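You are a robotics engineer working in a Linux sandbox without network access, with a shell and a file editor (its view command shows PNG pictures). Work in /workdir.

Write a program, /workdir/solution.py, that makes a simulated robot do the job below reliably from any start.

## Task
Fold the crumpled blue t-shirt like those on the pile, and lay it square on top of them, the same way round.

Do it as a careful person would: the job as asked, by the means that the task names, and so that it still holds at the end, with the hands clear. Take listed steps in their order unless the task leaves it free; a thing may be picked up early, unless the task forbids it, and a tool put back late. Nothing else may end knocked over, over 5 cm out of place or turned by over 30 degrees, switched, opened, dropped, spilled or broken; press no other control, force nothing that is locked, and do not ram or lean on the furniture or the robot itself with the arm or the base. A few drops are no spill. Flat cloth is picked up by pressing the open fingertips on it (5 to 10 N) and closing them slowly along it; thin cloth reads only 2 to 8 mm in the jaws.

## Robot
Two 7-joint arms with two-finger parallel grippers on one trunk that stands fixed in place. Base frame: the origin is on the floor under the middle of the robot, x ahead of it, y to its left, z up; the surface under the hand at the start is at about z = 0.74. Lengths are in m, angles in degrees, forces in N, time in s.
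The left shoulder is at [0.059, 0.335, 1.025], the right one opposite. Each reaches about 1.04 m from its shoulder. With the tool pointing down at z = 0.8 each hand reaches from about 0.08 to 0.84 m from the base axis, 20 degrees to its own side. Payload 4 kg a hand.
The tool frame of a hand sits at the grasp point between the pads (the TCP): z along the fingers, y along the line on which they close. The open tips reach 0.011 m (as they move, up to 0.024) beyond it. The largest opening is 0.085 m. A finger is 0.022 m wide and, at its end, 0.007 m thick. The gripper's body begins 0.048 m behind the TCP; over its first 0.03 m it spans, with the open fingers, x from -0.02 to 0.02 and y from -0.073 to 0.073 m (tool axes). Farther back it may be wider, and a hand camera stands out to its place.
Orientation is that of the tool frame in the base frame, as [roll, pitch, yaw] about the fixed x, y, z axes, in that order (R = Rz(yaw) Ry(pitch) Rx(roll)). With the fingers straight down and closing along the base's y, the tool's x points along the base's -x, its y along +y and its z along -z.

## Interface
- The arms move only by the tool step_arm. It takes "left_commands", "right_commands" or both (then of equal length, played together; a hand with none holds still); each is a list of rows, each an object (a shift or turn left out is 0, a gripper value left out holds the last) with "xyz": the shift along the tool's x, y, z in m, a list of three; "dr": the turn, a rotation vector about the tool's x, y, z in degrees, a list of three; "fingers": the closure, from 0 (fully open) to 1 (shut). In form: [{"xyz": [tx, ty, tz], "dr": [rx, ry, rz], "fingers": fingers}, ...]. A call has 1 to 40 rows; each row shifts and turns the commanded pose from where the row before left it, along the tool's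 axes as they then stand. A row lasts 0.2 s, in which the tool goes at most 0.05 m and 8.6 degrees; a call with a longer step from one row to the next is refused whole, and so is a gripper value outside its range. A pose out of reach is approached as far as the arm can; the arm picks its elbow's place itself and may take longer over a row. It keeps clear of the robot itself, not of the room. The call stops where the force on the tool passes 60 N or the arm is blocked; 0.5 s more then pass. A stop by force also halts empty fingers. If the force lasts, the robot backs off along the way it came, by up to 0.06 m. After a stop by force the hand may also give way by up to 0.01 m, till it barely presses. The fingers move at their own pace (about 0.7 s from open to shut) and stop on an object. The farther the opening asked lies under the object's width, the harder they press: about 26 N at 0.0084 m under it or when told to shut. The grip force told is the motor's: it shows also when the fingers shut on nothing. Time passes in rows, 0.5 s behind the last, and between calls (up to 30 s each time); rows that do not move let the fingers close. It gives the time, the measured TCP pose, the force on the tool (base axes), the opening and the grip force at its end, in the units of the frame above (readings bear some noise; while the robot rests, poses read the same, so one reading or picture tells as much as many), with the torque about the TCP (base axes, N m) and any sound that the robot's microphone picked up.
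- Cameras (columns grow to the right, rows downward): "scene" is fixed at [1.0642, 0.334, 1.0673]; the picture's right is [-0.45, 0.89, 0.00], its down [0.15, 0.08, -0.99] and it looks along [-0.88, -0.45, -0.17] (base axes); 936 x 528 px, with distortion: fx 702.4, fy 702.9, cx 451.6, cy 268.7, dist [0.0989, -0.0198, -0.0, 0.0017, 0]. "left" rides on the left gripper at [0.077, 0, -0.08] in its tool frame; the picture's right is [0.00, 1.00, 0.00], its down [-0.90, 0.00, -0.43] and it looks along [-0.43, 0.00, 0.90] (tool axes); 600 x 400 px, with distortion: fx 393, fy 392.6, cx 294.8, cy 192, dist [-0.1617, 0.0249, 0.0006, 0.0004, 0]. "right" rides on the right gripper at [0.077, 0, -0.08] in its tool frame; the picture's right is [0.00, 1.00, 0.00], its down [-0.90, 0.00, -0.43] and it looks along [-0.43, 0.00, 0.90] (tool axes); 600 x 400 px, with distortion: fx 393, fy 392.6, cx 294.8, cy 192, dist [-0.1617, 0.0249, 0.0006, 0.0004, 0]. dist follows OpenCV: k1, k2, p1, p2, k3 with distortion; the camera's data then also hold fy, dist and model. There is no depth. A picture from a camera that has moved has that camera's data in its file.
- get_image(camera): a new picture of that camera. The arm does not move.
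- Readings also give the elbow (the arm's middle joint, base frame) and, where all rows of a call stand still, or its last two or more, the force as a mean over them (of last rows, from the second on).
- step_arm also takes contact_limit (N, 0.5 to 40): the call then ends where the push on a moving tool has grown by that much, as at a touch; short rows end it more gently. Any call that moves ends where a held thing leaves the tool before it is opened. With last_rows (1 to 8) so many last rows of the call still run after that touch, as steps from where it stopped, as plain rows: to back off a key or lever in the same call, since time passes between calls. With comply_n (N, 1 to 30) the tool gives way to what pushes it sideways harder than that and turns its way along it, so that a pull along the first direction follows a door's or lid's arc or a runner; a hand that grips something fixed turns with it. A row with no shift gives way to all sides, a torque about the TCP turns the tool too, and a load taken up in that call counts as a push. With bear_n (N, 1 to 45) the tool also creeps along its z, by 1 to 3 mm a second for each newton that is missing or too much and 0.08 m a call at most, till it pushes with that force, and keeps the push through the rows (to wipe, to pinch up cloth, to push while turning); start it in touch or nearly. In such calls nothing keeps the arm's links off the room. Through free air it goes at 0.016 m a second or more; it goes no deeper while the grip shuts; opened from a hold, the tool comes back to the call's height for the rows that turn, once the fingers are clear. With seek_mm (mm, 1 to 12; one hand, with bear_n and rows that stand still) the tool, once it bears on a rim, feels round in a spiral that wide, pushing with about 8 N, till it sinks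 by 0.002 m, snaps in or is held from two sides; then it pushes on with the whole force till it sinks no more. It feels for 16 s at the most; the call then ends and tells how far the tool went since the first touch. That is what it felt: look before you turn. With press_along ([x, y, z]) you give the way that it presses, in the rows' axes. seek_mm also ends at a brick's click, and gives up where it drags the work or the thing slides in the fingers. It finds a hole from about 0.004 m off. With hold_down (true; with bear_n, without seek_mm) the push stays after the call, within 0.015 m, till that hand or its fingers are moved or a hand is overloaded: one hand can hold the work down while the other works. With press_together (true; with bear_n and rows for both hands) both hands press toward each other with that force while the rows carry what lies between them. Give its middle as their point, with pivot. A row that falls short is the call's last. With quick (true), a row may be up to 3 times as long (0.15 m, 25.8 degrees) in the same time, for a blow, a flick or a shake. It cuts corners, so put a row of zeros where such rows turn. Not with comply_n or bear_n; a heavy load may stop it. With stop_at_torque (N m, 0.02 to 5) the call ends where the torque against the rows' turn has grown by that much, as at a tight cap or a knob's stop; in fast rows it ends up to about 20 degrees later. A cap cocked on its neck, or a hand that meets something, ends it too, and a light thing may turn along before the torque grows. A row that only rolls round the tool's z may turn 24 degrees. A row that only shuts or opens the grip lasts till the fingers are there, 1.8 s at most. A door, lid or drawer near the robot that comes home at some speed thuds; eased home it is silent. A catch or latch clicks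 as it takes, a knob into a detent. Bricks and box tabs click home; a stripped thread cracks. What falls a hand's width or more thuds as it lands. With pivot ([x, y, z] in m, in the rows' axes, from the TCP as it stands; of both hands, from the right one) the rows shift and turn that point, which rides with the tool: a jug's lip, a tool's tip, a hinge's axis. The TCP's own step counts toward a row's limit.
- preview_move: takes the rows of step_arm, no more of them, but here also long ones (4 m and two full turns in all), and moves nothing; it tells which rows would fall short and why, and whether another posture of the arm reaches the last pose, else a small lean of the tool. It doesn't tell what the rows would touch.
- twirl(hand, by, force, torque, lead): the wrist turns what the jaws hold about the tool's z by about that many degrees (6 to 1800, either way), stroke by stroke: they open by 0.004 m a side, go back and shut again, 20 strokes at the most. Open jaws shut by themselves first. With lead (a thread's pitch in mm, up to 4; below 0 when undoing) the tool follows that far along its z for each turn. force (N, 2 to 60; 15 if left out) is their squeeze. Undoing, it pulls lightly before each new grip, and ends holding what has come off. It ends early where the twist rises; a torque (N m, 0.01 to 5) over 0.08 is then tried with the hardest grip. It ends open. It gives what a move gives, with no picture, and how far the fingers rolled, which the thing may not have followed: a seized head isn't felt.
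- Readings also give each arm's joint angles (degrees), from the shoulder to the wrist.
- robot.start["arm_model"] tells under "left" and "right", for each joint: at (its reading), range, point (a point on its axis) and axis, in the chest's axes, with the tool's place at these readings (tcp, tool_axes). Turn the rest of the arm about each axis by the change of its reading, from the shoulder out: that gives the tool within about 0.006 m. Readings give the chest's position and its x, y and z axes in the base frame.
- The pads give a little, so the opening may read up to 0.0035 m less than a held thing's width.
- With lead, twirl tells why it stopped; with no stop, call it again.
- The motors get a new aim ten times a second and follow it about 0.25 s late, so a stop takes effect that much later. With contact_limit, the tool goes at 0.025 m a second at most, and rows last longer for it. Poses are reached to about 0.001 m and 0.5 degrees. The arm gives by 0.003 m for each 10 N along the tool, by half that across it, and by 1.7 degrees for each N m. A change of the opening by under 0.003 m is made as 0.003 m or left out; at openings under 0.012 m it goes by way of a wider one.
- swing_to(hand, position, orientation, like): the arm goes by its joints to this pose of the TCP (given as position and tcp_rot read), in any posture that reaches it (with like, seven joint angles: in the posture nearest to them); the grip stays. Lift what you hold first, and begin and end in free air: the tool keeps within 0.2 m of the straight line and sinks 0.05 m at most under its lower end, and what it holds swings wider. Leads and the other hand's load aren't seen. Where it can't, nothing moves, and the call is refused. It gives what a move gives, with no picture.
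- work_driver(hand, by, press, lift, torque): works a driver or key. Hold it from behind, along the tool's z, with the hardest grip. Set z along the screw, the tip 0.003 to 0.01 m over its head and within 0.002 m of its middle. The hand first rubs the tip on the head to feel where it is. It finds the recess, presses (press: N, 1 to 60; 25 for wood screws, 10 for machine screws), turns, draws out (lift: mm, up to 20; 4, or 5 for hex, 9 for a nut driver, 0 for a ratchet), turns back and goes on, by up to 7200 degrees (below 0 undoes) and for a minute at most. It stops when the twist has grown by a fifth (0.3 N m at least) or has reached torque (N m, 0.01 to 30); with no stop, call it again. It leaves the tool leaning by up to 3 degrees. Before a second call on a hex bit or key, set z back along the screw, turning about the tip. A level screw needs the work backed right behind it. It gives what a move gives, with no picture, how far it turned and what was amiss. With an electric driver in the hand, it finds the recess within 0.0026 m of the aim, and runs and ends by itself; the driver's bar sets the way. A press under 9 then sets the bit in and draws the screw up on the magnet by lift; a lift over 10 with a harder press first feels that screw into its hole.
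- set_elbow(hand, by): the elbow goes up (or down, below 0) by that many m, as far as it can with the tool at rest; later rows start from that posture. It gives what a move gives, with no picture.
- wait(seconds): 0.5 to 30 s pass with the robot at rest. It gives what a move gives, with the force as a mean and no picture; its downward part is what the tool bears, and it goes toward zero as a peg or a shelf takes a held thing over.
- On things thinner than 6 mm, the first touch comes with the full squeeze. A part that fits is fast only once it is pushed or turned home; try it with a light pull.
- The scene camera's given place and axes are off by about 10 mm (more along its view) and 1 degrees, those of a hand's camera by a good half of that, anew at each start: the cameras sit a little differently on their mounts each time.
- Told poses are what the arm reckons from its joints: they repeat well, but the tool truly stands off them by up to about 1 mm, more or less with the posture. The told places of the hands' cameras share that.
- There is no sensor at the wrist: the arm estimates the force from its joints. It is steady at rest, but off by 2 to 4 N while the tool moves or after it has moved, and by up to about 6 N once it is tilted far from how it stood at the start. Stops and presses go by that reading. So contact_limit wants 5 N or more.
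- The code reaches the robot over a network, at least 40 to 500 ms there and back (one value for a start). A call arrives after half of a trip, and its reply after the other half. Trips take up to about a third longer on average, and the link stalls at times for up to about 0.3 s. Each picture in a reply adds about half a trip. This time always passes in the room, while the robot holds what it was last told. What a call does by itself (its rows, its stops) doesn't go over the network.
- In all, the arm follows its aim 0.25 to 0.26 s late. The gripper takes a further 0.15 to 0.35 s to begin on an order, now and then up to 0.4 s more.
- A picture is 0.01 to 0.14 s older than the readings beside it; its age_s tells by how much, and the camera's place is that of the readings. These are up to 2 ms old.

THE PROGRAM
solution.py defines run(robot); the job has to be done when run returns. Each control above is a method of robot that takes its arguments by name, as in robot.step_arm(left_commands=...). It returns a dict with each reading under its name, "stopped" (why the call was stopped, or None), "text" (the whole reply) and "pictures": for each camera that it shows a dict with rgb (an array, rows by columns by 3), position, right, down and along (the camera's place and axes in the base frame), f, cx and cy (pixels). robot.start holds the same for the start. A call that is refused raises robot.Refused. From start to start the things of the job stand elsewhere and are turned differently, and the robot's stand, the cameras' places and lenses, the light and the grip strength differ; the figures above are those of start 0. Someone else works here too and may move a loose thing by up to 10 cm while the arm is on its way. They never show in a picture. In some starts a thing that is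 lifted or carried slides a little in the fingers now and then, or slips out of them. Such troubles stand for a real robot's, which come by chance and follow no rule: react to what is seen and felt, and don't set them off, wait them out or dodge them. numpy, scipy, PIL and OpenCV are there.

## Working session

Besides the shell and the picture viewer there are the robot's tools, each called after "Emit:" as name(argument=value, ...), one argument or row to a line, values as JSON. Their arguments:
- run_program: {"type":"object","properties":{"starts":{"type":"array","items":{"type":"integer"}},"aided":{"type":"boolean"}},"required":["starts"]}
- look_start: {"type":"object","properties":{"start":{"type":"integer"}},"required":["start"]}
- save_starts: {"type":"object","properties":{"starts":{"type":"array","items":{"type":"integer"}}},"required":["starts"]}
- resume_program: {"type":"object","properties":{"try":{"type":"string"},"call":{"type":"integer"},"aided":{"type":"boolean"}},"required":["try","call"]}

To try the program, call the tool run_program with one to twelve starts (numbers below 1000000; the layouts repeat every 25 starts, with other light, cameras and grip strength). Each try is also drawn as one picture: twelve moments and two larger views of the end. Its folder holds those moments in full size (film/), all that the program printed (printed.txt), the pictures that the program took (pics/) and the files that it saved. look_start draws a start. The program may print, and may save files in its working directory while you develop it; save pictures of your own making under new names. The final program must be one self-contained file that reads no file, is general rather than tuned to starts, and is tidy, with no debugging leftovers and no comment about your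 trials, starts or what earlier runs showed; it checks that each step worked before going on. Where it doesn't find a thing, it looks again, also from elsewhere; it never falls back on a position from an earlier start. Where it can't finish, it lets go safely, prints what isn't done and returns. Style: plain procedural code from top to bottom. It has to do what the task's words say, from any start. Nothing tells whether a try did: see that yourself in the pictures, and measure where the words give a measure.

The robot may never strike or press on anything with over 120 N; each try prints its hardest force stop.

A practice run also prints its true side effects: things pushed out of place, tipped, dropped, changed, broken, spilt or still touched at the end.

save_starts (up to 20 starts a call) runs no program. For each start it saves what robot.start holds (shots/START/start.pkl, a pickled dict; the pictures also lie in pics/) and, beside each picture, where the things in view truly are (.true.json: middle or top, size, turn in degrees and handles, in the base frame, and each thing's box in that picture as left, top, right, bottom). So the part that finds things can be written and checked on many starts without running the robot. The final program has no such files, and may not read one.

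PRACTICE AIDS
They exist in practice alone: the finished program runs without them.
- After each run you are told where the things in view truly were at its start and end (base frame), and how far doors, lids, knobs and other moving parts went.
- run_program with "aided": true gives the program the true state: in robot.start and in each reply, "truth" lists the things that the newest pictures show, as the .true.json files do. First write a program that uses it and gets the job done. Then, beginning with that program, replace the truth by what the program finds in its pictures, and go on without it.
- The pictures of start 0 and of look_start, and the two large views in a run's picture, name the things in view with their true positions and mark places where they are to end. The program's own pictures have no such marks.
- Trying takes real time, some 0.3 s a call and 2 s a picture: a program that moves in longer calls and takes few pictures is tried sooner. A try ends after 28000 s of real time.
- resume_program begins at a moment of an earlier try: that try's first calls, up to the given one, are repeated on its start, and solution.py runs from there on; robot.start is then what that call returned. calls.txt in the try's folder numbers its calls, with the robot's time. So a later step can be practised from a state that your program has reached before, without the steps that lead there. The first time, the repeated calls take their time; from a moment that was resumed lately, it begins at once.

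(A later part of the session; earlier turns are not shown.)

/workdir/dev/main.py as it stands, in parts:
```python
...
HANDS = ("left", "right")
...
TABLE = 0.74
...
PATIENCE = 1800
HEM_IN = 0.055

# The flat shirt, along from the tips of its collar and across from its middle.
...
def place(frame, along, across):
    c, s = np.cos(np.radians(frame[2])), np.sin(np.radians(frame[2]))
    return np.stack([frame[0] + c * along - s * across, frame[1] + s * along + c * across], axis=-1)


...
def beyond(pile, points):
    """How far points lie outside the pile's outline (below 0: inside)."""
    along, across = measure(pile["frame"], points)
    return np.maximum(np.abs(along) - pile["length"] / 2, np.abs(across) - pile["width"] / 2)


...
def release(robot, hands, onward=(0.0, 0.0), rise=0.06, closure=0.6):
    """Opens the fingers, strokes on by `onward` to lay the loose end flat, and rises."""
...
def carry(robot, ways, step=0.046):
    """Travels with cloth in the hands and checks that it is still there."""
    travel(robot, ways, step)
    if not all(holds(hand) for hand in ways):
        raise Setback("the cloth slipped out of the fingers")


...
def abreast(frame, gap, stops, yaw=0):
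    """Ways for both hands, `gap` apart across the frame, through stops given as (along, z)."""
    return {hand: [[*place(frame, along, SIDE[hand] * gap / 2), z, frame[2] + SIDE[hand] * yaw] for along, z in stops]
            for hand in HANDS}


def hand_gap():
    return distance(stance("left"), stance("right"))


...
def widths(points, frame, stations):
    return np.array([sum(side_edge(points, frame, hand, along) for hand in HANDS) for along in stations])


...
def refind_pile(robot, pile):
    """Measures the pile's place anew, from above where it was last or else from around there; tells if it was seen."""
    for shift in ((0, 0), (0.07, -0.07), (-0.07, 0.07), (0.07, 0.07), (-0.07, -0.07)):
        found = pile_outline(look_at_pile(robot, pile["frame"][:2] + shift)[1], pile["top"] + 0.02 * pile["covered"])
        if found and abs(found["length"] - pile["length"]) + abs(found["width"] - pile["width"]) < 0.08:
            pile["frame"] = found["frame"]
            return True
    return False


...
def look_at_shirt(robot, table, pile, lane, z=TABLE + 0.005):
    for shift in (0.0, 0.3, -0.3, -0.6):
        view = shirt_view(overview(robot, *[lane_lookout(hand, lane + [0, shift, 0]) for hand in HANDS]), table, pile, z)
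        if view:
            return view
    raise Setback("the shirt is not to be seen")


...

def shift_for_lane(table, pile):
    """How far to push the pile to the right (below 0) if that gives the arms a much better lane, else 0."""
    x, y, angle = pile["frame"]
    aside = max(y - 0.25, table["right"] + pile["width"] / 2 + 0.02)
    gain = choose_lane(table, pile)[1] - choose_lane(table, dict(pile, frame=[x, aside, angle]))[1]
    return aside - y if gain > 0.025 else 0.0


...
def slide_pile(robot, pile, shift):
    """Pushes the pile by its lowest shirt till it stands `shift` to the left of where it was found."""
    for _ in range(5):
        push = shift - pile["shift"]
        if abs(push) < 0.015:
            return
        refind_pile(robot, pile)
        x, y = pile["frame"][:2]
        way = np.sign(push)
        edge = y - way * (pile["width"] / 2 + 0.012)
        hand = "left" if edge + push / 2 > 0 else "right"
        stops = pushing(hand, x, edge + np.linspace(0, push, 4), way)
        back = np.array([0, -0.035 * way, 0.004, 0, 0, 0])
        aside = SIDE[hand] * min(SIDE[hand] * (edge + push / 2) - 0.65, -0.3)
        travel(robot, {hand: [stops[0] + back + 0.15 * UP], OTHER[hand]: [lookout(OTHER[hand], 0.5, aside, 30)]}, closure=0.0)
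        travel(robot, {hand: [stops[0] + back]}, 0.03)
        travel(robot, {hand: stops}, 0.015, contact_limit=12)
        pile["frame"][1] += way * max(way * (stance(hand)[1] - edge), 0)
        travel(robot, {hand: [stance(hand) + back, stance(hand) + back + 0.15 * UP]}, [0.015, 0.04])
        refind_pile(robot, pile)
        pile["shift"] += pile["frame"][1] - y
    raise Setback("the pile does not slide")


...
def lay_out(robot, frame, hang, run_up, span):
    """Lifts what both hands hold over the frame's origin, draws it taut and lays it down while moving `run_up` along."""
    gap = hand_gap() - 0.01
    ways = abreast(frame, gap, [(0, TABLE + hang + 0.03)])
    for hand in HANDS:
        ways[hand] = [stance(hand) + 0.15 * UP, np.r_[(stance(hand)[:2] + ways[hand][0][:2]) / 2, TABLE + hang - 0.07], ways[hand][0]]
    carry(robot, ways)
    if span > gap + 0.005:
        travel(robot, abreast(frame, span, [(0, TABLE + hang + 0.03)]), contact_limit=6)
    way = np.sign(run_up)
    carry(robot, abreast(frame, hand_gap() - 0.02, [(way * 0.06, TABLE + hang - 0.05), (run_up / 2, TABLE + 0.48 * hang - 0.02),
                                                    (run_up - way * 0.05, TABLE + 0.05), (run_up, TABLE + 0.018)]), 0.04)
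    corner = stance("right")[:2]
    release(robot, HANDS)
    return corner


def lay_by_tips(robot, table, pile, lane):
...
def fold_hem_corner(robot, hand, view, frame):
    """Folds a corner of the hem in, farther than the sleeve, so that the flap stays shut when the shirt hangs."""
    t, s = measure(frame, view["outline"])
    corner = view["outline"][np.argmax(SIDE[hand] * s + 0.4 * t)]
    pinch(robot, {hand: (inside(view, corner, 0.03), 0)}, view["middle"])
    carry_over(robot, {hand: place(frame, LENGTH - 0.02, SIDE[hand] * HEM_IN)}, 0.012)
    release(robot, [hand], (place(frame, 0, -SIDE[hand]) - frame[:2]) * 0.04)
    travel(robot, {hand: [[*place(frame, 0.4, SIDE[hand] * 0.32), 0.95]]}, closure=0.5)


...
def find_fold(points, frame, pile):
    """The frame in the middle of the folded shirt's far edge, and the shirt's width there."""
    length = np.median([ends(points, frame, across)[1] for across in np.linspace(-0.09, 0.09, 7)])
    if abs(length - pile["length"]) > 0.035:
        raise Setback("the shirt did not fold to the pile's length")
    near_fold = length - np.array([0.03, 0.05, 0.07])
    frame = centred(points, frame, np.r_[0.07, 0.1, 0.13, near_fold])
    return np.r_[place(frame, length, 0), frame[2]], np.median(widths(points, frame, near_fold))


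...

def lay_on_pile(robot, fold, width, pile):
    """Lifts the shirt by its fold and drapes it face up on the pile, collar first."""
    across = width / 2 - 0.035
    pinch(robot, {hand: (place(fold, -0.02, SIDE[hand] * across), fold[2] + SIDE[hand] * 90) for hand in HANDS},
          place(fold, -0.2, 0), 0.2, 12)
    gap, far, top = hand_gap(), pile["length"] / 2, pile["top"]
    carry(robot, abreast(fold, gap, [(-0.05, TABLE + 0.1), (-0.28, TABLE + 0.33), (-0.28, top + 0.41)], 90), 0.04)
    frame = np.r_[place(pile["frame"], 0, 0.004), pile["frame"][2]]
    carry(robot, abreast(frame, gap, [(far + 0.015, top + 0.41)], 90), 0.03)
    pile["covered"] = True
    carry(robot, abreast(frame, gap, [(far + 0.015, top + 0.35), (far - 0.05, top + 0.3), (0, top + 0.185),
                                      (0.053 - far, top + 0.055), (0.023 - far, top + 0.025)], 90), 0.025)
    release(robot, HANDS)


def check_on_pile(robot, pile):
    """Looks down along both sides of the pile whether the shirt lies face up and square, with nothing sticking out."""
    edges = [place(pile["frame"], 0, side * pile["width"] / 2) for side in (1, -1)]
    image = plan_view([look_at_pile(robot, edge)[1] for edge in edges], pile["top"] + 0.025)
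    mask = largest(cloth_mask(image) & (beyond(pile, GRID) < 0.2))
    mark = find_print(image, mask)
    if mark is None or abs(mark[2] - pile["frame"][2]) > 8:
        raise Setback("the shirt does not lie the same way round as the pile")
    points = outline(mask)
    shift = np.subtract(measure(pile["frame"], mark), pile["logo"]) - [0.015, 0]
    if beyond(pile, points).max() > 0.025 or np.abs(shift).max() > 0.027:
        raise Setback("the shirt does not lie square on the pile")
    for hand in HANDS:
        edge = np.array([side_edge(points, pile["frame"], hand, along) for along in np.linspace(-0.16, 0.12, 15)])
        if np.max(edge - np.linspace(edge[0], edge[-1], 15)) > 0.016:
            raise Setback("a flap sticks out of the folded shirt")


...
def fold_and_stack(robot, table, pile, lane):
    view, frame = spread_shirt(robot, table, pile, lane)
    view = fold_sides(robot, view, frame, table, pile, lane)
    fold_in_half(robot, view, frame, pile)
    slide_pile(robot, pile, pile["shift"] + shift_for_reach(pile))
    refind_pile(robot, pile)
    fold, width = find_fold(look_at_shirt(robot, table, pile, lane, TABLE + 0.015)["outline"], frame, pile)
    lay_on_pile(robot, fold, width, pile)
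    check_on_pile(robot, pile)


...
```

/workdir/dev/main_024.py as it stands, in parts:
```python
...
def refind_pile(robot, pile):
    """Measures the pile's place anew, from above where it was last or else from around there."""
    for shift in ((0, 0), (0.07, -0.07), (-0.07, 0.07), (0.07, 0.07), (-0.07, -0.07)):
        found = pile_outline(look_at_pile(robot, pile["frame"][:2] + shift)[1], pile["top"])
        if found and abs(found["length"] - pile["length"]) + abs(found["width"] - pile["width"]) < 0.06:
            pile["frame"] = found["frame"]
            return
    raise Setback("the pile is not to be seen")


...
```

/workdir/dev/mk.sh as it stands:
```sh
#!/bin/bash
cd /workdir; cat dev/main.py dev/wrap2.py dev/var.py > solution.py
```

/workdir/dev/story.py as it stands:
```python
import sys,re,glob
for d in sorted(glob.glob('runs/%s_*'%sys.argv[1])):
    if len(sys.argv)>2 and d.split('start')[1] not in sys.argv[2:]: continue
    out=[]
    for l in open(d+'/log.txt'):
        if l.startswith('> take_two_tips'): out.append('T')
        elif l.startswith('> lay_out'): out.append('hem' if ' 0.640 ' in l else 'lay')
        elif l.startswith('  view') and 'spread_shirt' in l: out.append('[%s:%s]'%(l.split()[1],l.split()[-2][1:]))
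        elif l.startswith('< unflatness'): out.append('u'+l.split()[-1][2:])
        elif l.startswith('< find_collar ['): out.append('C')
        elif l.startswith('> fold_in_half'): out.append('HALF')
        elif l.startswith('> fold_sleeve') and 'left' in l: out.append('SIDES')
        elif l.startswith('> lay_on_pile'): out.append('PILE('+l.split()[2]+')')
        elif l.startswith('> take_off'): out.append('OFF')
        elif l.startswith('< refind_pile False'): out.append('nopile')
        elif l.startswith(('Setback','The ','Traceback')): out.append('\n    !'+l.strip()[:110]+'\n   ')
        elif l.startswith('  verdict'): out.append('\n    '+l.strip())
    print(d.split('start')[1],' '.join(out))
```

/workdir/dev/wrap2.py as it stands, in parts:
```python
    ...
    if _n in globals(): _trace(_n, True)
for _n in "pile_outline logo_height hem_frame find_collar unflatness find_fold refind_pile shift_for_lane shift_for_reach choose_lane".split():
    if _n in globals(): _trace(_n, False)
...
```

View /workdir/dev/m.png

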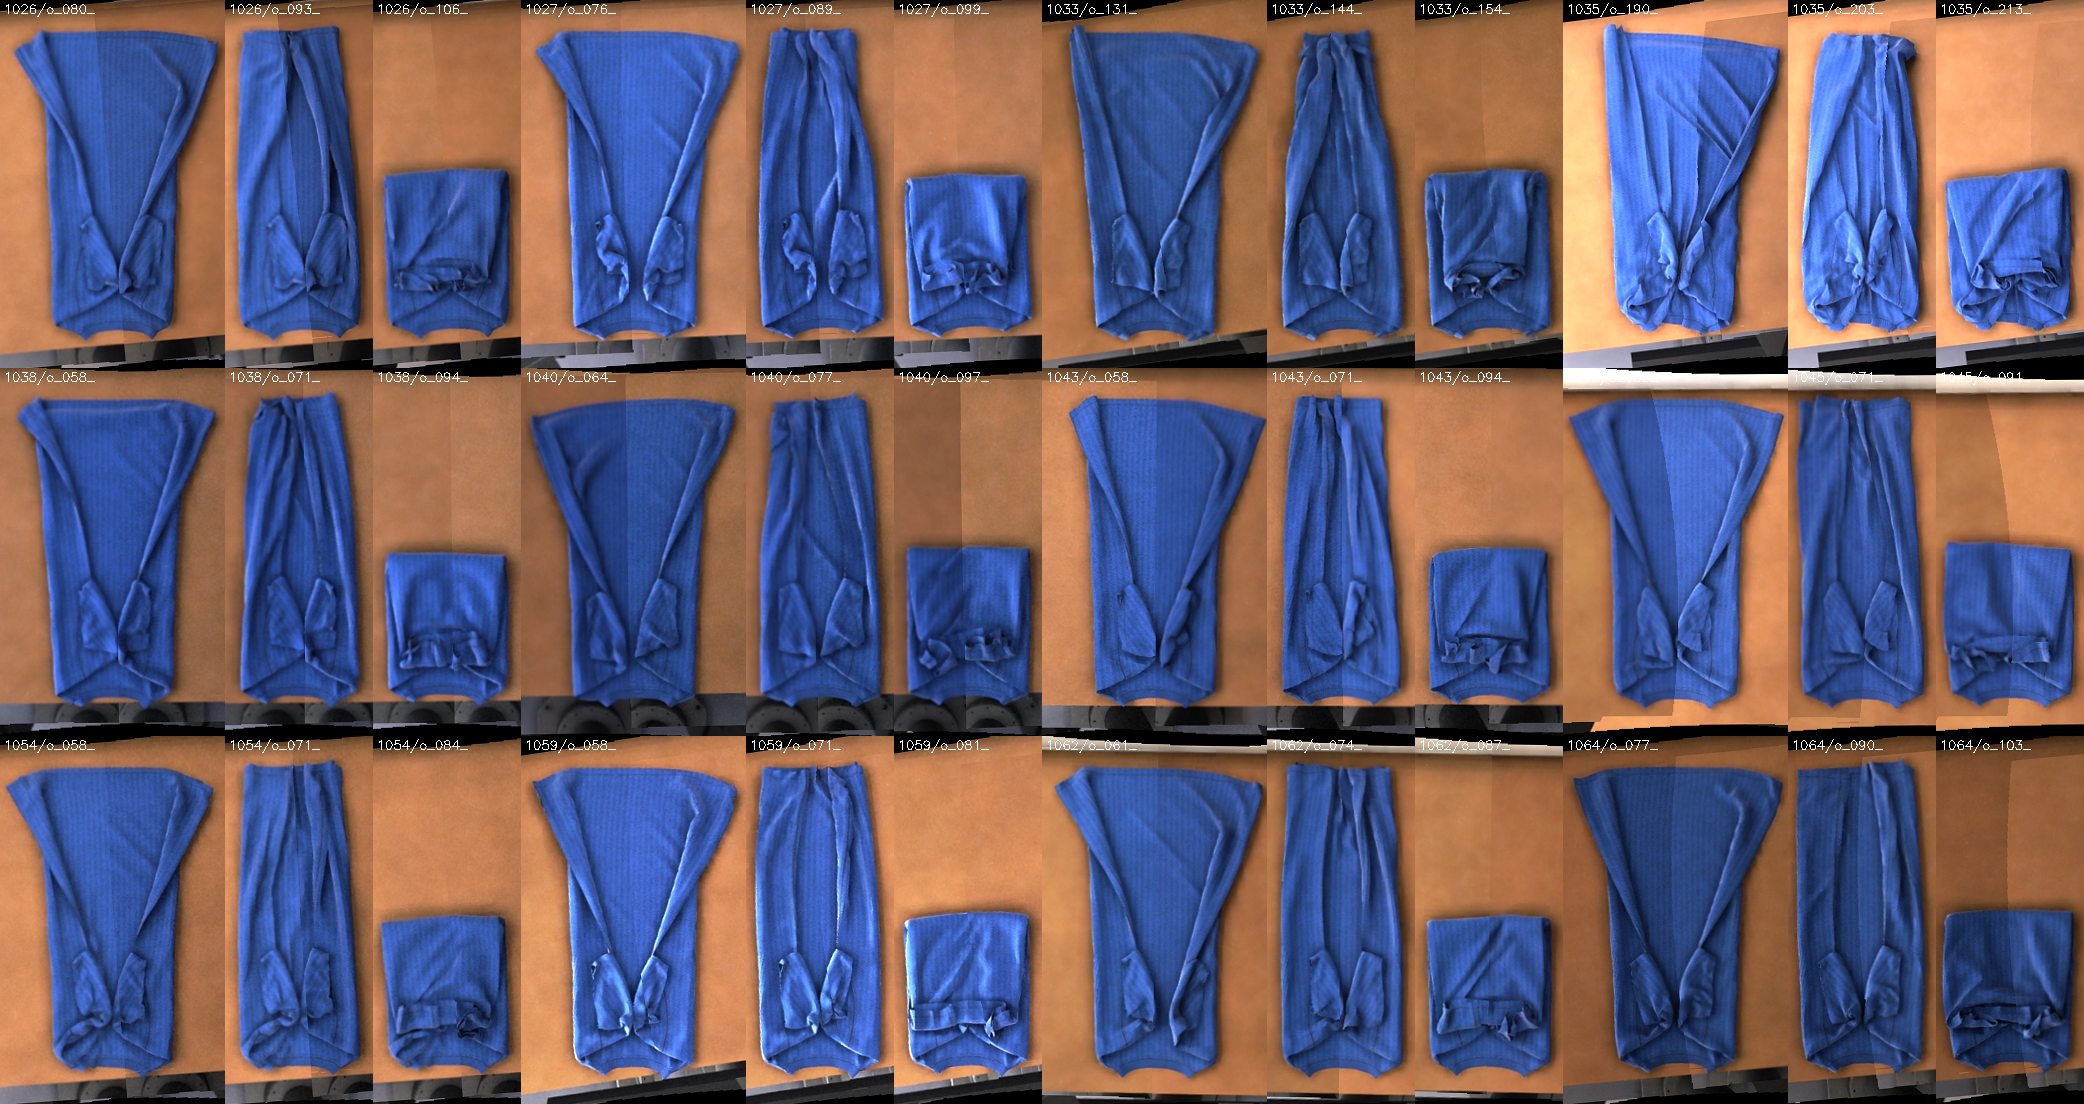

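```bash
cd /workdir; cat > dev/t_slip.py <<'E'
import sys,glob,re,numpy as np,collections
rows=[]
for run in sys.argv[1:]:
  for d in sorted(glob.glob('runs/%s_*'%run)):
    stage=None; last={}; held={}
    for l in open(d+'/log.txt'):
        if l.startswith('> ') and not l.startswith(('> pinch','> lay_out')): stage=l.split()[1]
        if l.startswith('  view') and 'spread' in l: stage='spread'
        if l.startswith('> pinch'): pst=stage+('_hem' if stage=='spread' and '0.400' not in l else '')
        if l.startswith('   #'):
            for h,a,b,w in re.findall(r' ([lr]) p(\[[^\]]*\])(\[[^\]]*\]) F\[[^\]]*\] w([\d.]+)',l):
                w=float(w); a=eval(a); b=eval(b)
                if h in held:
                    if w<0.0015: held[h]['lost']=(a[2],l.split()[0]); del held[h]
                    elif w>0.02: del held[h]
                elif 0.0015<=w<0.02 and last.get(h,1)>0.02:
                    held[h]=dict(d=d[5:],st=pst,h=h,tilt=np.hypot(*b[1:]),yaw=b[0],w=w,lost=None,z=a[2]); rows.append(held[h])
                last[h]=w
print(len(rows))
for r in rows:
    if r['lost']: print(r['d'],r['st'],r['h'],'tilt %.0f yaw %d w %.4f z %.3f'%(r['tilt'],r['yaw'],r['w'],r['z']),r['lost'])
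for st in sorted({r['st'] for r in rows}):
    for h in 'lr':
        q=[r for r in rows if r['st']==st and r['h']==h]
        if q: print(st,h,len(q),sum(bool(r['lost']) for r in q),'w',np.round(np.percentile([r['w'] for r in q],[10,50,90])*1e3,1))
q=[r for r in rows if r['st']=='spread_hem' and r['w']>0.0055]
print([(r['d'][-4:],r['h'],int(r['tilt']),r['w'],bool(r['lost'])) for r in q])
E
python3 dev/t_slip.py 023 024 025 026 032
```

```text
872
025_start609 spread_hem r tilt 12 yaw 29 w 0.0059 z 0.745 (0.758, '#46')
026_start1000 spread_hem r tilt 21 yaw 18 w 0.0067 z 0.748 (1.411, '#33')
032_start1033 fold_in_half r tilt 38 yaw 28 w 0.0053 z 0.752 (0.827, '#74')
032_start1035 spread_hem r tilt 25 yaw 38 w 0.0071 z 0.749 (0.898, '#97')
032_start1035 spread_hem r tilt 21 yaw 37 w 0.0071 z 0.747 (0.914, '#132')
fold_hem_corner l 54 0 w [2.4 3.6 6.5]
fold_hem_corner r 54 0 w [3.1 4.3 6.5]
fold_in_half l 52 0 w [2.7 3.6 5. ]
fold_in_half r 52 1 w [2.3 3.6 6.1]
fold_sleeve l 54 0 w [3.5 4.  5.7]
fold_sleeve r 54 0 w [3.5 4.6 6.8]
lay_on_pile l 51 0 w [7.2 8.1 9.6]
lay_on_pile r 51 0 w [7.6 8.4 9.6]
spread l 40 0 w [3.1 4.  6. ]
spread r 40 0 w [2.8 3.4 4.9]
spread_hem l 75 0 w [3.1 4.  6.5]
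spread_hem r 75 4 w [3.3 4.7 6.6]
take_off r 8 0 w [4.5 5.  6.1]
take_two_tips l 106 0 w [3.2 4.2 6.2]
take_two_tips r 106 0 w [3.  4.  6.6]
[('t400', 'r', 17, 0.0058, False), ('t426', 'l', 33, 0.0056, False), ('t455', 'r', 16, 0.0059, False), ('t485', 'l', 1, 0.0065, False), ('t487', 'r', 1, 0.006, False), ('t487', 'r', 28, 0.0063, False), ('t487', 'l', 27, 0.006, False), ('t487', 'r', 28, 0.0063, False), ('t515', 'l', 15, 0.006, False), ('t556', 'l', 0, 0.0065, False), ('t564', 'r', 2, 0.0072, False), ('t564', 'r', 27, 0.0065, False), ('t564', 'r', 28, 0.0065, False), ('t591', 'r', 12, 0.0065, False), ('t601', 'r', 1, 0.0061, False), ('t609', 'r', 11, 0.0059, True), ('t609', 'r', 12, 0.0064, False), ('t612', 'l', 1, 0.0059, False), ('t619', 'r', 24, 0.0061, False), ('t620', 'r', 1, 0.006, False), ('t635', 'l', 0, 0.0061, False), ('t643', 'r', 3, 0.0068, False), ('t643', 'r', 8, 0.0064, False), ('t654', 'l', 19, 0.0061, False), ('t663', 'r', 14, 0.0065, False), ('t683', 'l', 0, 0.0057, False), ('t683', 'l', 1, 0.0065, False), ('t683', 'r', 12, 0.0068, False), ('t683', 'r', 13, 0.006, False), ('t689', 'l', 7, 0.0077, False), ('1000', 'r', 21, 0.0067, True), ('1003', 'r', 19, 0.006, False), ('1005', 'r', 21, 0.0059, False), ('1011', 'l', 9, 0.0068, False), ('1011', 'l', 14, 0.0068, False), ('1015', 'r', 19, 0.008, False), ('1016', 'l', 20, 0.0066, False), ('1016', 'r', 21, 0.0062, False), ('1017', 'l', 4, 0.0056, False), ('1019', 'r', 18, 0.0064, False), ('1023', 'l', 1, 0.0084, False), ('1027', 'l', 16, 0.0152, False), ('1027', 'r', 25, 0.0143, False), ('1035', 'r', 25, 0.0071, True), ('1035', 'r', 21, 0.0071, True), ('1035', 'l', 1, 0.0069, False), ('1059', 'r', 11, 0.006, False)]
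```

```bash
cd /workdir; python3 - <<'E'
s=open('dev/main.py').read()
def rep(a,b):
    global s
    assert s.count(a)==1,a
    s=s.replace(a,b)
rep('SIDE[hand] * HEM_IN)','SIDE[hand] * 0.04)'); rep('HEM_IN = 0.055\n','')
rep('0.015, contact_limit=12)','0.015, contact_limit=25)'); rep('''    for _ in range(5):
        push =''','''    for _ in range(6):
        push =''')
rep('''from above where it was last or else from around there; tells if it was seen."""''','''from above where it was last or else from around there."""''')
rep('''            pile["frame"] = found["frame"]
            return True
    return False
''','''            pile["frame"] = found["frame"]
            return
''')
rep('''far edge, and the shirt's width there."""''','''far edge, the shirt's length and its width there."""''')
rep('''frame[2]], np.median(widths(points, frame, near_fold))''','''frame[2]], length, np.median(widths(points, frame, near_fold))''')
rep('def lay_on_pile(robot, fold, width, pile):','def lay_on_pile(robot, fold, length, width, pile):')
a=s.index('    gap, far, top = hand_gap()'); b=s.index('    release(robot, HANDS)\n\n\ndef check_on_pile')
s=s[:a]+'''    gap, far, top = hand_gap(), length / 2, pile["top"]
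    touch = top + length - 0.013
    carry(robot, abreast(fold, gap, [(-0.05, TABLE + 0.1), (-0.28, TABLE + 0.33), (-0.28, touch + 0.06)], 90), 0.04)
    frame = np.r_[place(pile["frame"], 0, 0.004), pile["frame"][2]]
    carry(robot, abreast(frame, gap, [(far + 0.011, touch + 0.06)], 90), 0.03)
    pile["covered"] = True
    carry(robot, abreast(frame, gap, [(far + 0.011, touch), (far - 0.054, touch - 0.05), (0, top + far + 0.003),
                                      (0.057 - far, top + 0.055), (0.027 - far, top + 0.025)], 90), 0.025)
'''+s[b:]
rep('''    fold, width = find_fold(look_at_shirt(robot, table, pile, lane, TABLE + 0.015)["outline"], frame, pile)
    lay_on_pile(robot, fold, width, pile)''','''    fold, length, width = find_fold(look_at_shirt(robot, table, pile, lane, TABLE + 0.015)["outline"], frame, pile)
    lay_on_pile(robot, fold, length, width, pile)''')
rep('''pile["logo"]) - [0.015, 0]
    if beyond(pile, points).max() > 0.025 or np.abs(shift).max() > 0.027:''','''pile["logo"]) - [0.02, 0]
    if beyond(pile, points).max() > 0.023 or np.abs(shift).max() > 0.02:''')
open('dev/main.py','w').write(s)
w=open('dev/wrap2.py').read().replace(' refind_pile shift_for_lane',' shift_for_lane'); open('dev/wrap2.py','w').write(w)
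E
cat > dev/var.py <<'E'
def _variant(n):
    global PATIENCE
    PATIENCE = 700
E
bash dev/mk.sh; python3 dev/mock2.py 15 10 5 16 2>&1 | cut -c1-200
```

```text
15 t=219 xf 0.35 [ 0.589 -0.69 ]
< choose_lane ([0.32, -0.03, 0.0], 0.060)
< choose_lane ([0.32, -0.19, 0.0], 0.123)
< shift_for_lane 0.000
< choose_lane ([0.32, -0.03, 0.0], 0.060)
< shift_for_reach 0.309
The shirt lies folded on the pile.
10 t=216 xf 0.20 [0.439 0.06 ]
< choose_lane ([0.17, 0.6, -16.0], 0.107)
< choose_lane ([0.2, 0.35, -8.0], 0.017)
< shift_for_lane -0.250
< choose_lane ([0.2, 0.35, -8.0], 0.017)
< shift_for_reach 0.000
The shirt lies folded on the pile.
5 t=213 xf 0.35 [ 0.589 -0.54 ]
< choose_lane ([0.32, 0.0, 0.0], 0.057)
< choose_lane ([0.32, -0.04, 0.0], 0.063)
< shift_for_lane 0.000
< choose_lane ([0.32, 0.0, 0.0], 0.057)
< shift_for_reach 0.160
The shirt lies folded on the pile.
16 t=227 xf 0.35 [ 0.589 -0.29 ]
< choose_lane ([0.32, 0.249, 0.0], 0.162)
< choose_lane ([0.32, -0.001, 0.0], 0.063)
< shift_for_lane -0.250
< choose_lane ([0.32, -0.001, 0.0], 0.063)
< shift_for_reach 0.159
The shirt lies folded on the pile.
```

Emit:
run_program(
  starts=[1085,1076,1089,1091,1090,1082,1094,1095,1096,1099,1080,1092],
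  aided=true,
)

```text
start 1085: the program ran to its end; ended at 396 s after 122 calls; force stops 0; side effects: none; picture: runs/033_start1085/film.png
truly, at the start (base frame, m): works t-shirt middle [0.55, 0.468, 0.771], its own corners (two of the hem, then the upper outer ends) [[0.474, 0.466, 0.742], [0.505, 0.367, 0.741], [0.64, 0.477, 0.741], [0.378, 0.448, 0.741]], the middle of its top edge [0.562, 0.5, 0.742], 16% lying open; folded works t-shirt middle [0.439, 0.06, 0.789], turned -90.0 degrees; folded works t-shirt middle [0.45, 0.068, 0.769], turned -89.0 degrees; folded works t-shirt middle [0.446, 0.058, 0.749], turned -91.0 degrees
truly, at the end (base frame, m): works t-shirt middle [0.394, 0.062, 0.816], its own corners (two of the hem, then the upper outer ends) [[0.534, 0.13, 0.801], [0.495, -0.029, 0.804], [0.476, 0.008, 0.83], [0.473, 0.098, 0.815]], the middle of its top edge [0.579, 0.064, 0.8], 27% lying open

start 1076: the program ran to its end; ended at 411 s after 128 calls; force stops 0; side effects: none; picture: runs/033_start1076/film.png
truly, at the start (base frame, m): works t-shirt middle [0.559, 0.282, 0.77], its own corners (two of the hem, then the upper outer ends) [[0.49, 0.248, 0.742], [0.559, 0.171, 0.741], [0.637, 0.327, 0.741], [0.41, 0.193, 0.741]], the middle of its top edge [0.556, 0.316, 0.742], 16% lying open; folded works t-shirt middle [0.489, -0.19, 0.789], turned -90.0 degrees; folded works t-shirt middle [0.5, -0.182, 0.769], turned -89.0 degrees; folded works t-shirt middle [0.496, -0.192, 0.749], turned -91.0 degrees
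truly, at the end (base frame, m): works t-shirt middle [0.464, -0.196, 0.815], its own corners (two of the hem, then the upper outer ends) [[0.563, -0.118, 0.8], [0.558, -0.312, 0.809], [0.554, -0.271, 0.805], [0.547, -0.142, 0.82]], the middle of its top edge [0.656, -0.202, 0.8], 29% lying open

start 1089: the program ran to its end; ended at 316 s after 110 calls; force stops 0; side effects: none; picture: runs/033_start1089/film.png
truly, at the start (base frame, m): works t-shirt middle [0.554, 0.339, 0.77], its own corners (two of the hem, then the upper outer ends) [[0.501, 0.283, 0.742], [0.593, 0.235, 0.741], [0.61, 0.408, 0.741], [0.446, 0.202, 0.741]], the middle of its top edge [0.539, 0.37, 0.742], 16% lying open; folded works t-shirt middle [0.489, -0.09, 0.789], turned -90.0 degrees; folded works t-shirt middle [0.5, -0.082, 0.769], turned -89.0 degrees; folded works t-shirt middle [0.496, -0.092, 0.749], turned -91.0 degrees
truly, at the end (base frame, m): works t-shirt middle [0.464, -0.1, 0.812], its own corners (two of the hem, then the upper outer ends) [[0.577, -0.019, 0.802], [0.577, -0.189, 0.804], [0.561, -0.162, 0.81], [0.558, -0.037, 0.821]], the middle of its top edge [0.659, -0.106, 0.8], 30% lying open

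start 1091: the program ran to its end; ended at 424 s after 135 calls; force stops 0; side effects: none; picture: runs/033_start1091/film.png
truly, at the start (base frame, m): works t-shirt middle [0.59, 0.13, 0.77], its own corners (two of the hem, then the upper outer ends) [[0.54, 0.072, 0.742], [0.633, 0.029, 0.741], [0.643, 0.202, 0.741], [0.488, -0.01, 0.741]], the middle of its top edge [0.573, 0.161, 0.742], 16% lying open; folded works t-shirt middle [0.589, -0.29, 0.789], turned -90.0 degrees; folded works t-shirt middle [0.6, -0.282, 0.769], turned -89.0 degrees; folded works t-shirt middle [0.596, -0.292, 0.749], turned -91.0 degrees
truly, at the end (base frame, m): works t-shirt middle [0.567, -0.294, 0.813], its own corners (two of the hem, then the upper outer ends) [[0.675, -0.224, 0.804], [0.679, -0.359, 0.808], [0.676, -0.361, 0.81], [0.664, -0.237, 0.81]], the middle of its top edge [0.766, -0.296, 0.801], 30% lying open

start 1090: the program ran to its end; ended at 829 s after 269 calls; force stops 0; side effects: none; picture: runs/033_start1090/film.png
truly, at the start (base frame, m): works t-shirt middle [0.572, -0.294, 0.77], its own corners (two of the hem, then the upper outer ends) [[0.508, -0.336, 0.742], [0.585, -0.404, 0.741], [0.644, -0.24, 0.741], [0.435, -0.4, 0.741]], the middle of its top edge [0.564, -0.261, 0.742], 16% lying open; folded works t-shirt middle [0.589, -0.69, 0.789], turned -90.0 degrees; folded works t-shirt middle [0.6, -0.682, 0.769], turned -89.0 degrees; folded works t-shirt middle [0.596, -0.692, 0.749], turned -91.0 degrees
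truly, at the end (base frame, m): works t-shirt middle [0.558, -0.703, 0.811], its own corners (two of the hem, then the upper outer ends) [[0.675, -0.65, 0.805], [0.666, -0.778, 0.814], [0.65, -0.77, 0.817], [0.636, -0.635, 0.821]], the middle of its top edge [0.75, -0.711, 0.8], 30% lying open

start 1082: the program ran to its end; ended at 309 s after 116 calls; force stops 0; side effects: none; picture: runs/033_start1082/film.png
truly, at the start (base frame, m): works t-shirt middle [0.629, -0.24, 0.77], its own corners (two of the hem, then the upper outer ends) [[0.559, -0.27, 0.742], [0.624, -0.35, 0.741], [0.708, -0.199, 0.741], [0.476, -0.322, 0.741]], the middle of its top edge [0.627, -0.206, 0.742], 16% lying open; folded works t-shirt middle [0.539, -0.64, 0.789], turned -90.0 degrees; folded works t-shirt middle [0.55, -0.632, 0.769], turned -89.0 degrees; folded works t-shirt middle [0.546, -0.642, 0.749], turned -91.0 degrees
truly, at the end (base frame, m): works t-shirt middle [0.5, -0.645, 0.814], its own corners (two of the hem, then the upper outer ends) [[0.604, -0.584, 0.8], [0.601, -0.715, 0.803], [0.606, -0.726, 0.803], [0.602, -0.581, 0.816]], the middle of its top edge [0.701, -0.645, 0.8], 29% lying open

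start 1094: the program ran to its end; ended at 328 s after 113 calls; force stops 0; side effects: none; picture: runs/033_start1094/film.png
truly, at the start (base frame, m): works t-shirt middle [0.612, -0.14, 0.77], its own corners (two of the hem, then the upper outer ends) [[0.548, -0.182, 0.742], [0.625, -0.25, 0.741], [0.683, -0.086, 0.741], [0.475, -0.247, 0.741]], the middle of its top edge [0.604, -0.107, 0.742], 16% lying open; folded works t-shirt middle [0.589, -0.64, 0.789], turned -90.0 degrees
truly, at the end (base frame, m): works t-shirt middle [0.559, -0.646, 0.813], its own corners (two of the hem, then the upper outer ends) [[0.664, -0.575, 0.804], [0.684, -0.752, 0.806], [0.631, -0.72, 0.822], [0.655, -0.59, 0.817]], the middle of its top edge [0.752, -0.665, 0.8], 29% lying open

start 1095: the program ran to its end; ended at 314 s after 113 calls; force stops 0; side effects: none; picture: runs/033_start1095/film.png
truly, at the start (base frame, m): works t-shirt middle [0.477, -0.332, 0.77], its own corners (two of the hem, then the upper outer ends) [[0.402, -0.344, 0.742], [0.444, -0.438, 0.741], [0.565, -0.312, 0.741], [0.308, -0.373, 0.741]], the middle of its top edge [0.484, -0.299, 0.742], 16% lying open; folded works t-shirt middle [0.439, -0.74, 0.789], turned -90.0 degrees; folded works t-shirt middle [0.45, -0.732, 0.769], turned -89.0 degrees; folded works t-shirt middle [0.446, -0.742, 0.749], turned -91.0 degrees
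truly, at the end (base frame, m): works t-shirt middle [0.404, -0.747, 0.815], its own corners (two of the hem, then the upper outer ends) [[0.528, -0.663, 0.802], [0.517, -0.825, 0.812], [0.496, -0.823, 0.829], [0.489, -0.711, 0.802]], the middle of its top edge [0.594, -0.752, 0.8], 29% lying open

start 1096: the program ran to its end; ended at 277 s after 93 calls; force stops 0; side effects: none; picture: runs/033_start1096/film.png
truly, at the start (base frame, m): works t-shirt middle [0.554, 0.024, 0.77], its own corners (two of the hem, then the upper outer ends) [[0.48, 0.004, 0.742], [0.533, -0.085, 0.741], [0.638, 0.054, 0.741], [0.391, -0.037, 0.741]], the middle of its top edge [0.557, 0.058, 0.742], 16% lying open; folded works t-shirt middle [0.539, -0.44, 0.789], turned -90.0 degrees; folded works t-shirt middle [0.55, -0.432, 0.769], turned -89.0 degrees; folded works t-shirt middle [0.546, -0.442, 0.749], turned -91.0 degrees
truly, at the end (base frame, m): works t-shirt middle [0.51, -0.443, 0.814], its own corners (two of the hem, then the upper outer ends) [[0.635, -0.365, 0.806], [0.639, -0.534, 0.806], [0.604, -0.519, 0.821], [0.578, -0.396, 0.817]], the middle of its top edge [0.691, -0.453, 0.8], 29% lying open

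start 1099: the program ran to its end; ended at 279 s after 93 calls; force stops 0; side effects: none; picture: runs/033_start1099/film.png
truly, at the start (base frame, m): works t-shirt middle [0.476, 0.047, 0.77], its own corners (two of the hem, then the upper outer ends) [[0.399, 0.043, 0.742], [0.433, -0.055, 0.741], [0.565, 0.059, 0.741], [0.304, 0.022, 0.741]], the middle of its top edge [0.486, 0.08, 0.742], 16% lying open; folded works t-shirt middle [0.439, -0.34, 0.789], turned -90.0 degrees; folded works t-shirt middle [0.45, -0.332, 0.769], turned -89.0 degrees; folded works t-shirt middle [0.446, -0.342, 0.749], turned -91.0 degrees
truly, at the end (base frame, m): works t-shirt middle [0.411, -0.346, 0.811], its own corners (two of the hem, then the upper outer ends) [[0.511, -0.229, 0.804], [0.514, -0.405, 0.802], [0.519, -0.403, 0.804], [0.517, -0.293, 0.808]], the middle of its top edge [0.621, -0.363, 0.801], 31% lying open

start 1080: the program ran to its end; ended at 462 s after 149 calls; force stops 0; side effects: none; picture: runs/033_start1080/film.png
truly, at the start (base frame, m): works t-shirt middle [0.607, -0.129, 0.77], its own corners (two of the hem, then the upper outer ends) [[0.539, -0.165, 0.742], [0.61, -0.239, 0.741], [0.683, -0.081, 0.741], [0.461, -0.223, 0.741]], the middle of its top edge [0.603, -0.095, 0.742], 16% lying open; folded works t-shirt middle [0.589, -0.54, 0.789], turned -90.0 degrees; folded works t-shirt middle [0.6, -0.532, 0.769], turned -89.0 degrees; folded works t-shirt middle [0.596, -0.542, 0.749], turned -91.0 degrees
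truly, at the end (base frame, m): works t-shirt middle [0.561, -0.553, 0.812], its own corners (two of the hem, then the upper outer ends) [[0.679, -0.485, 0.812], [0.683, -0.658, 0.805], [0.658, -0.645, 0.813], [0.644, -0.471, 0.818]], the middle of its top edge [0.755, -0.553, 0.801], 30% lying open

start 1092: the program ran to its end; ended at 267 s after 93 calls; force stops 0; side effects: none; picture: runs/033_start1092/film.png
truly, at the start (base frame, m): works t-shirt middle [0.52, 0.131, 0.77], its own corners (two of the hem, then the upper outer ends) [[0.443, 0.124, 0.742], [0.48, 0.027, 0.741], [0.608, 0.145, 0.741], [0.349, 0.1, 0.741]], the middle of its top edge [0.529, 0.164, 0.742], 16% lying open; folded works t-shirt middle [0.489, -0.29, 0.789], turned -90.0 degrees; folded works t-shirt middle [0.5, -0.282, 0.769], turned -89.0 degrees; folded works t-shirt middle [0.496, -0.292, 0.749], turned -91.0 degrees
truly, at the end (base frame, m): works t-shirt middle [0.459, -0.288, 0.812], its own corners (two of the hem, then the upper outer ends) [[0.574, -0.171, 0.806], [0.563, -0.368, 0.804], [0.565, -0.36, 0.807], [0.562, -0.197, 0.812]], the middle of its top edge [0.656, -0.301, 0.8], 31% lying open
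```

```bash
cd /workdir; python3 dev/story.py 033 | grep -v '^ *$' | cut -c1-230; grep -c 'changed by as much' runs/033_*/log.txt | tr '\n' ' ' | sed 's/runs.033_start//g; s/.log.txt//g'; echo; grep -h '^< find_fold' runs/033_*/log.txt | awk '{print $6,$7}' | tr '\n' ' '; python3 dev/final.py 033
```

```text
1076 [27:.16] T lay [45:.62] C lay [54:.73] hem [63:.89] u010 SIDES HALF PILE(t=340) 
    verdict logo [0.03, 0.003] turn -0.6 beyond 0.017 [0.144, 0.14, 0.14, 0.14, 0.14, 0.142, 0.142, 0.144] [0.132, 0.134, 0.14, 0.144, 0.152, 0.154, 0.146, 0.146] 
    !The shirt lies folded on the pile.
1080 [14:.16] T lay [29:.7] hem 
    !Setback: the cloth slipped out of the fingers.
    [41:.28] T lay [56:.6] C lay [65:.73] u256 hem [74:.91] u017 SIDES HALF PILE(t=398) 
    verdict logo [0.02, -0.005] turn -2.2 beyond 0.019 [0.136, 0.14, 0.141, 0.14, 0.142, 0.143, 0.144, 0.145] [0.138, 0.139, 0.144, 0.147, 0.152, 0.153, 0.156, 0.157] 
    !The shirt lies folded on the pile.
1082 [17:.16] T lay [32:.72] hem [41:.91] u013 SIDES HALF PILE(t=252) 
    verdict logo [0.015, -0.001] turn -1.2 beyond 0.017 [0.139, 0.142, 0.142, 0.141, 0.142, 0.143, 0.145, 0.146] [0.133, 0.135, 0.136, 0.137, 0.141, 0.144, 0.145, 0.144] 
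    !The shirt lies folded on the pile.
1085 [24:.16] T lay [42:.6] C lay [51:.73] hem [60:.9] u011 SIDES HALF PILE(t=328) 
    verdict logo [0.011, 0.008] turn 3.5 beyond 0.022 [0.137, 0.139, 0.141, 0.139, 0.141, 0.141, 0.143, 0.144] [0.143, 0.137, 0.137, 0.135, 0.139, 0.139, 0.141, 0.14] 
    !The shirt lies folded on the pile.
1089 [24:.16] T lay [39:.7] hem [48:.9] u008 SIDES HALF PILE(t=256) 
    verdict logo [0.029, -0.003] turn -2.5 beyond 0.018 [0.137, 0.142, 0.142, 0.142, 0.143, 0.144, 0.144, 0.146] [0.133, 0.135, 0.14, 0.147, 0.151, 0.149, 0.152, 0.156] 
    !The shirt lies folded on the pile.
1090 [14:.16] T lay [29:.72] hem [38:.93] u015 SIDES HALF PILE(t=267) 
    verdict logo [0.013, -0.01] turn -4.3 beyond 0.026 [0.133, 0.136, 0.136, 0.134, 0.135, 0.139, 0.14, 0.142] [0.139, 0.14, 0.14, 0.145, 0.149, 0.158, 0.164, 0.162] 
    !Setback: the shirt does not lie square on the pile.
    OFF [125:.17] T lay [140:.51] T lay [158:.54] C lay [167:.7] hem [176:.81] lay [185:.82] u082 hem [194:.91] u005 SIDES HALF PILE(t=765) 
    verdict logo [0.024, -0.012] turn -2.2 beyond 0.015 [0.138, 0.136, 0.134, 0.135, 0.137, 0.137, 0.138, 0.136] [0.138, 0.14, 0.142, 0.145, 0.151, 0.151, 0.153, 0.152] 
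    !The shirt lies folded on the pile.
1091 [24:.16] T lay [39:.58] C lay [51:.73] hem [60:.92] u018 SIDES HALF PILE(t=361) 
    verdict logo [0.03, -0.003] turn -0.2 beyond 0.012 [0.135, 0.137, 0.139, 0.138, 0.14, 0.143, 0.143, 0.143] [0.135, 0.137, 0.137, 0.14, 0.142, 0.145, 0.147, 0.149] 
    !The shirt lies folded on the pile.
1092 [17:.16] T lay [32:.73] hem [41:.89] u012 SIDES HALF PILE(t=230) 
    verdict logo [0.026, -0.008] turn -1.6 beyond 0.019 [0.146, 0.151, 0.154, 0.156, 0.155, 0.156, 0.156, 0.145] [0.136, 0.139, 0.142, 0.142, 0.145, 0.148, 0.147, 0.145] 
    !The shirt lies folded on the pile.
1094 [14:.16] T lay [29:.71] hem [38:.92] u013 SIDES HALF PILE(t=266) 
    verdict logo [0.021, -0.012] turn -2.2 beyond 0.012 [0.137, 0.136, 0.14, 0.144, 0.147, 0.145, 0.141, 0.142] [0.139, 0.14, 0.14, 0.14, 0.143, 0.145, 0.147, 0.15] 
    !The shirt lies folded on the pile.
1095 [17:.16] T lay [32:.71] hem [41:.9] u009 SIDES HALF PILE(t=251) 
    verdict logo [0.024, 0.0] turn -0.9 beyond 0.008 [0.139, 0.137, 0.138, 0.141, 0.141, 0.141, 0.142, 0.143] [0.132, 0.133, 0.132, 0.138, 0.14, 0.143, 0.144, 0.144] 
    !The shirt lies folded on the pile.
1096 [14:.16] T lay [29:.75] hem [38:.9] u015 SIDES HALF PILE(t=243) 
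    verdict logo [0.014, -0.002] turn 0.9 beyond 0.013 [0.147, 0.142, 0.142, 0.143, 0.141, 0.143, 0.144, 0.144] [0.136, 0.138, 0.138, 0.141, 0.145, 0.147, 0.15, 0.15] 
    !The shirt lies folded on the pile.
1099 [17:.16] T lay [32:.73] hem [41:.92] u010 SIDES HALF PILE(t=243) 
    verdict logo [0.027, -0.016] turn -2.1 beyond 0.020 [0.137, 0.14, 0.147, 0.149, 0.148, 0.149, 0.143, 0.144] [0.136, 0.138, 0.141, 0.144, 0.146, 0.151, 0.154, 0.156] 
    !The shirt lies folded on the pile.
1076:2 1080:5 1082:2 1085:2 1089:2 1090:8 1091:3 1092:2 1094:2 1095:2 1096:2 1099:2 
0.360, 0.279) 0.357, 0.281) 0.367, 0.282) 0.360, 0.271) 0.362, 0.275) 0.353, 0.280) 0.364, 0.284) 0.360, 0.274) 0.373, 0.283) 0.355, 0.272) 0.359, 0.278) 0.351, 0.282) 0.374, 0.275) 
```

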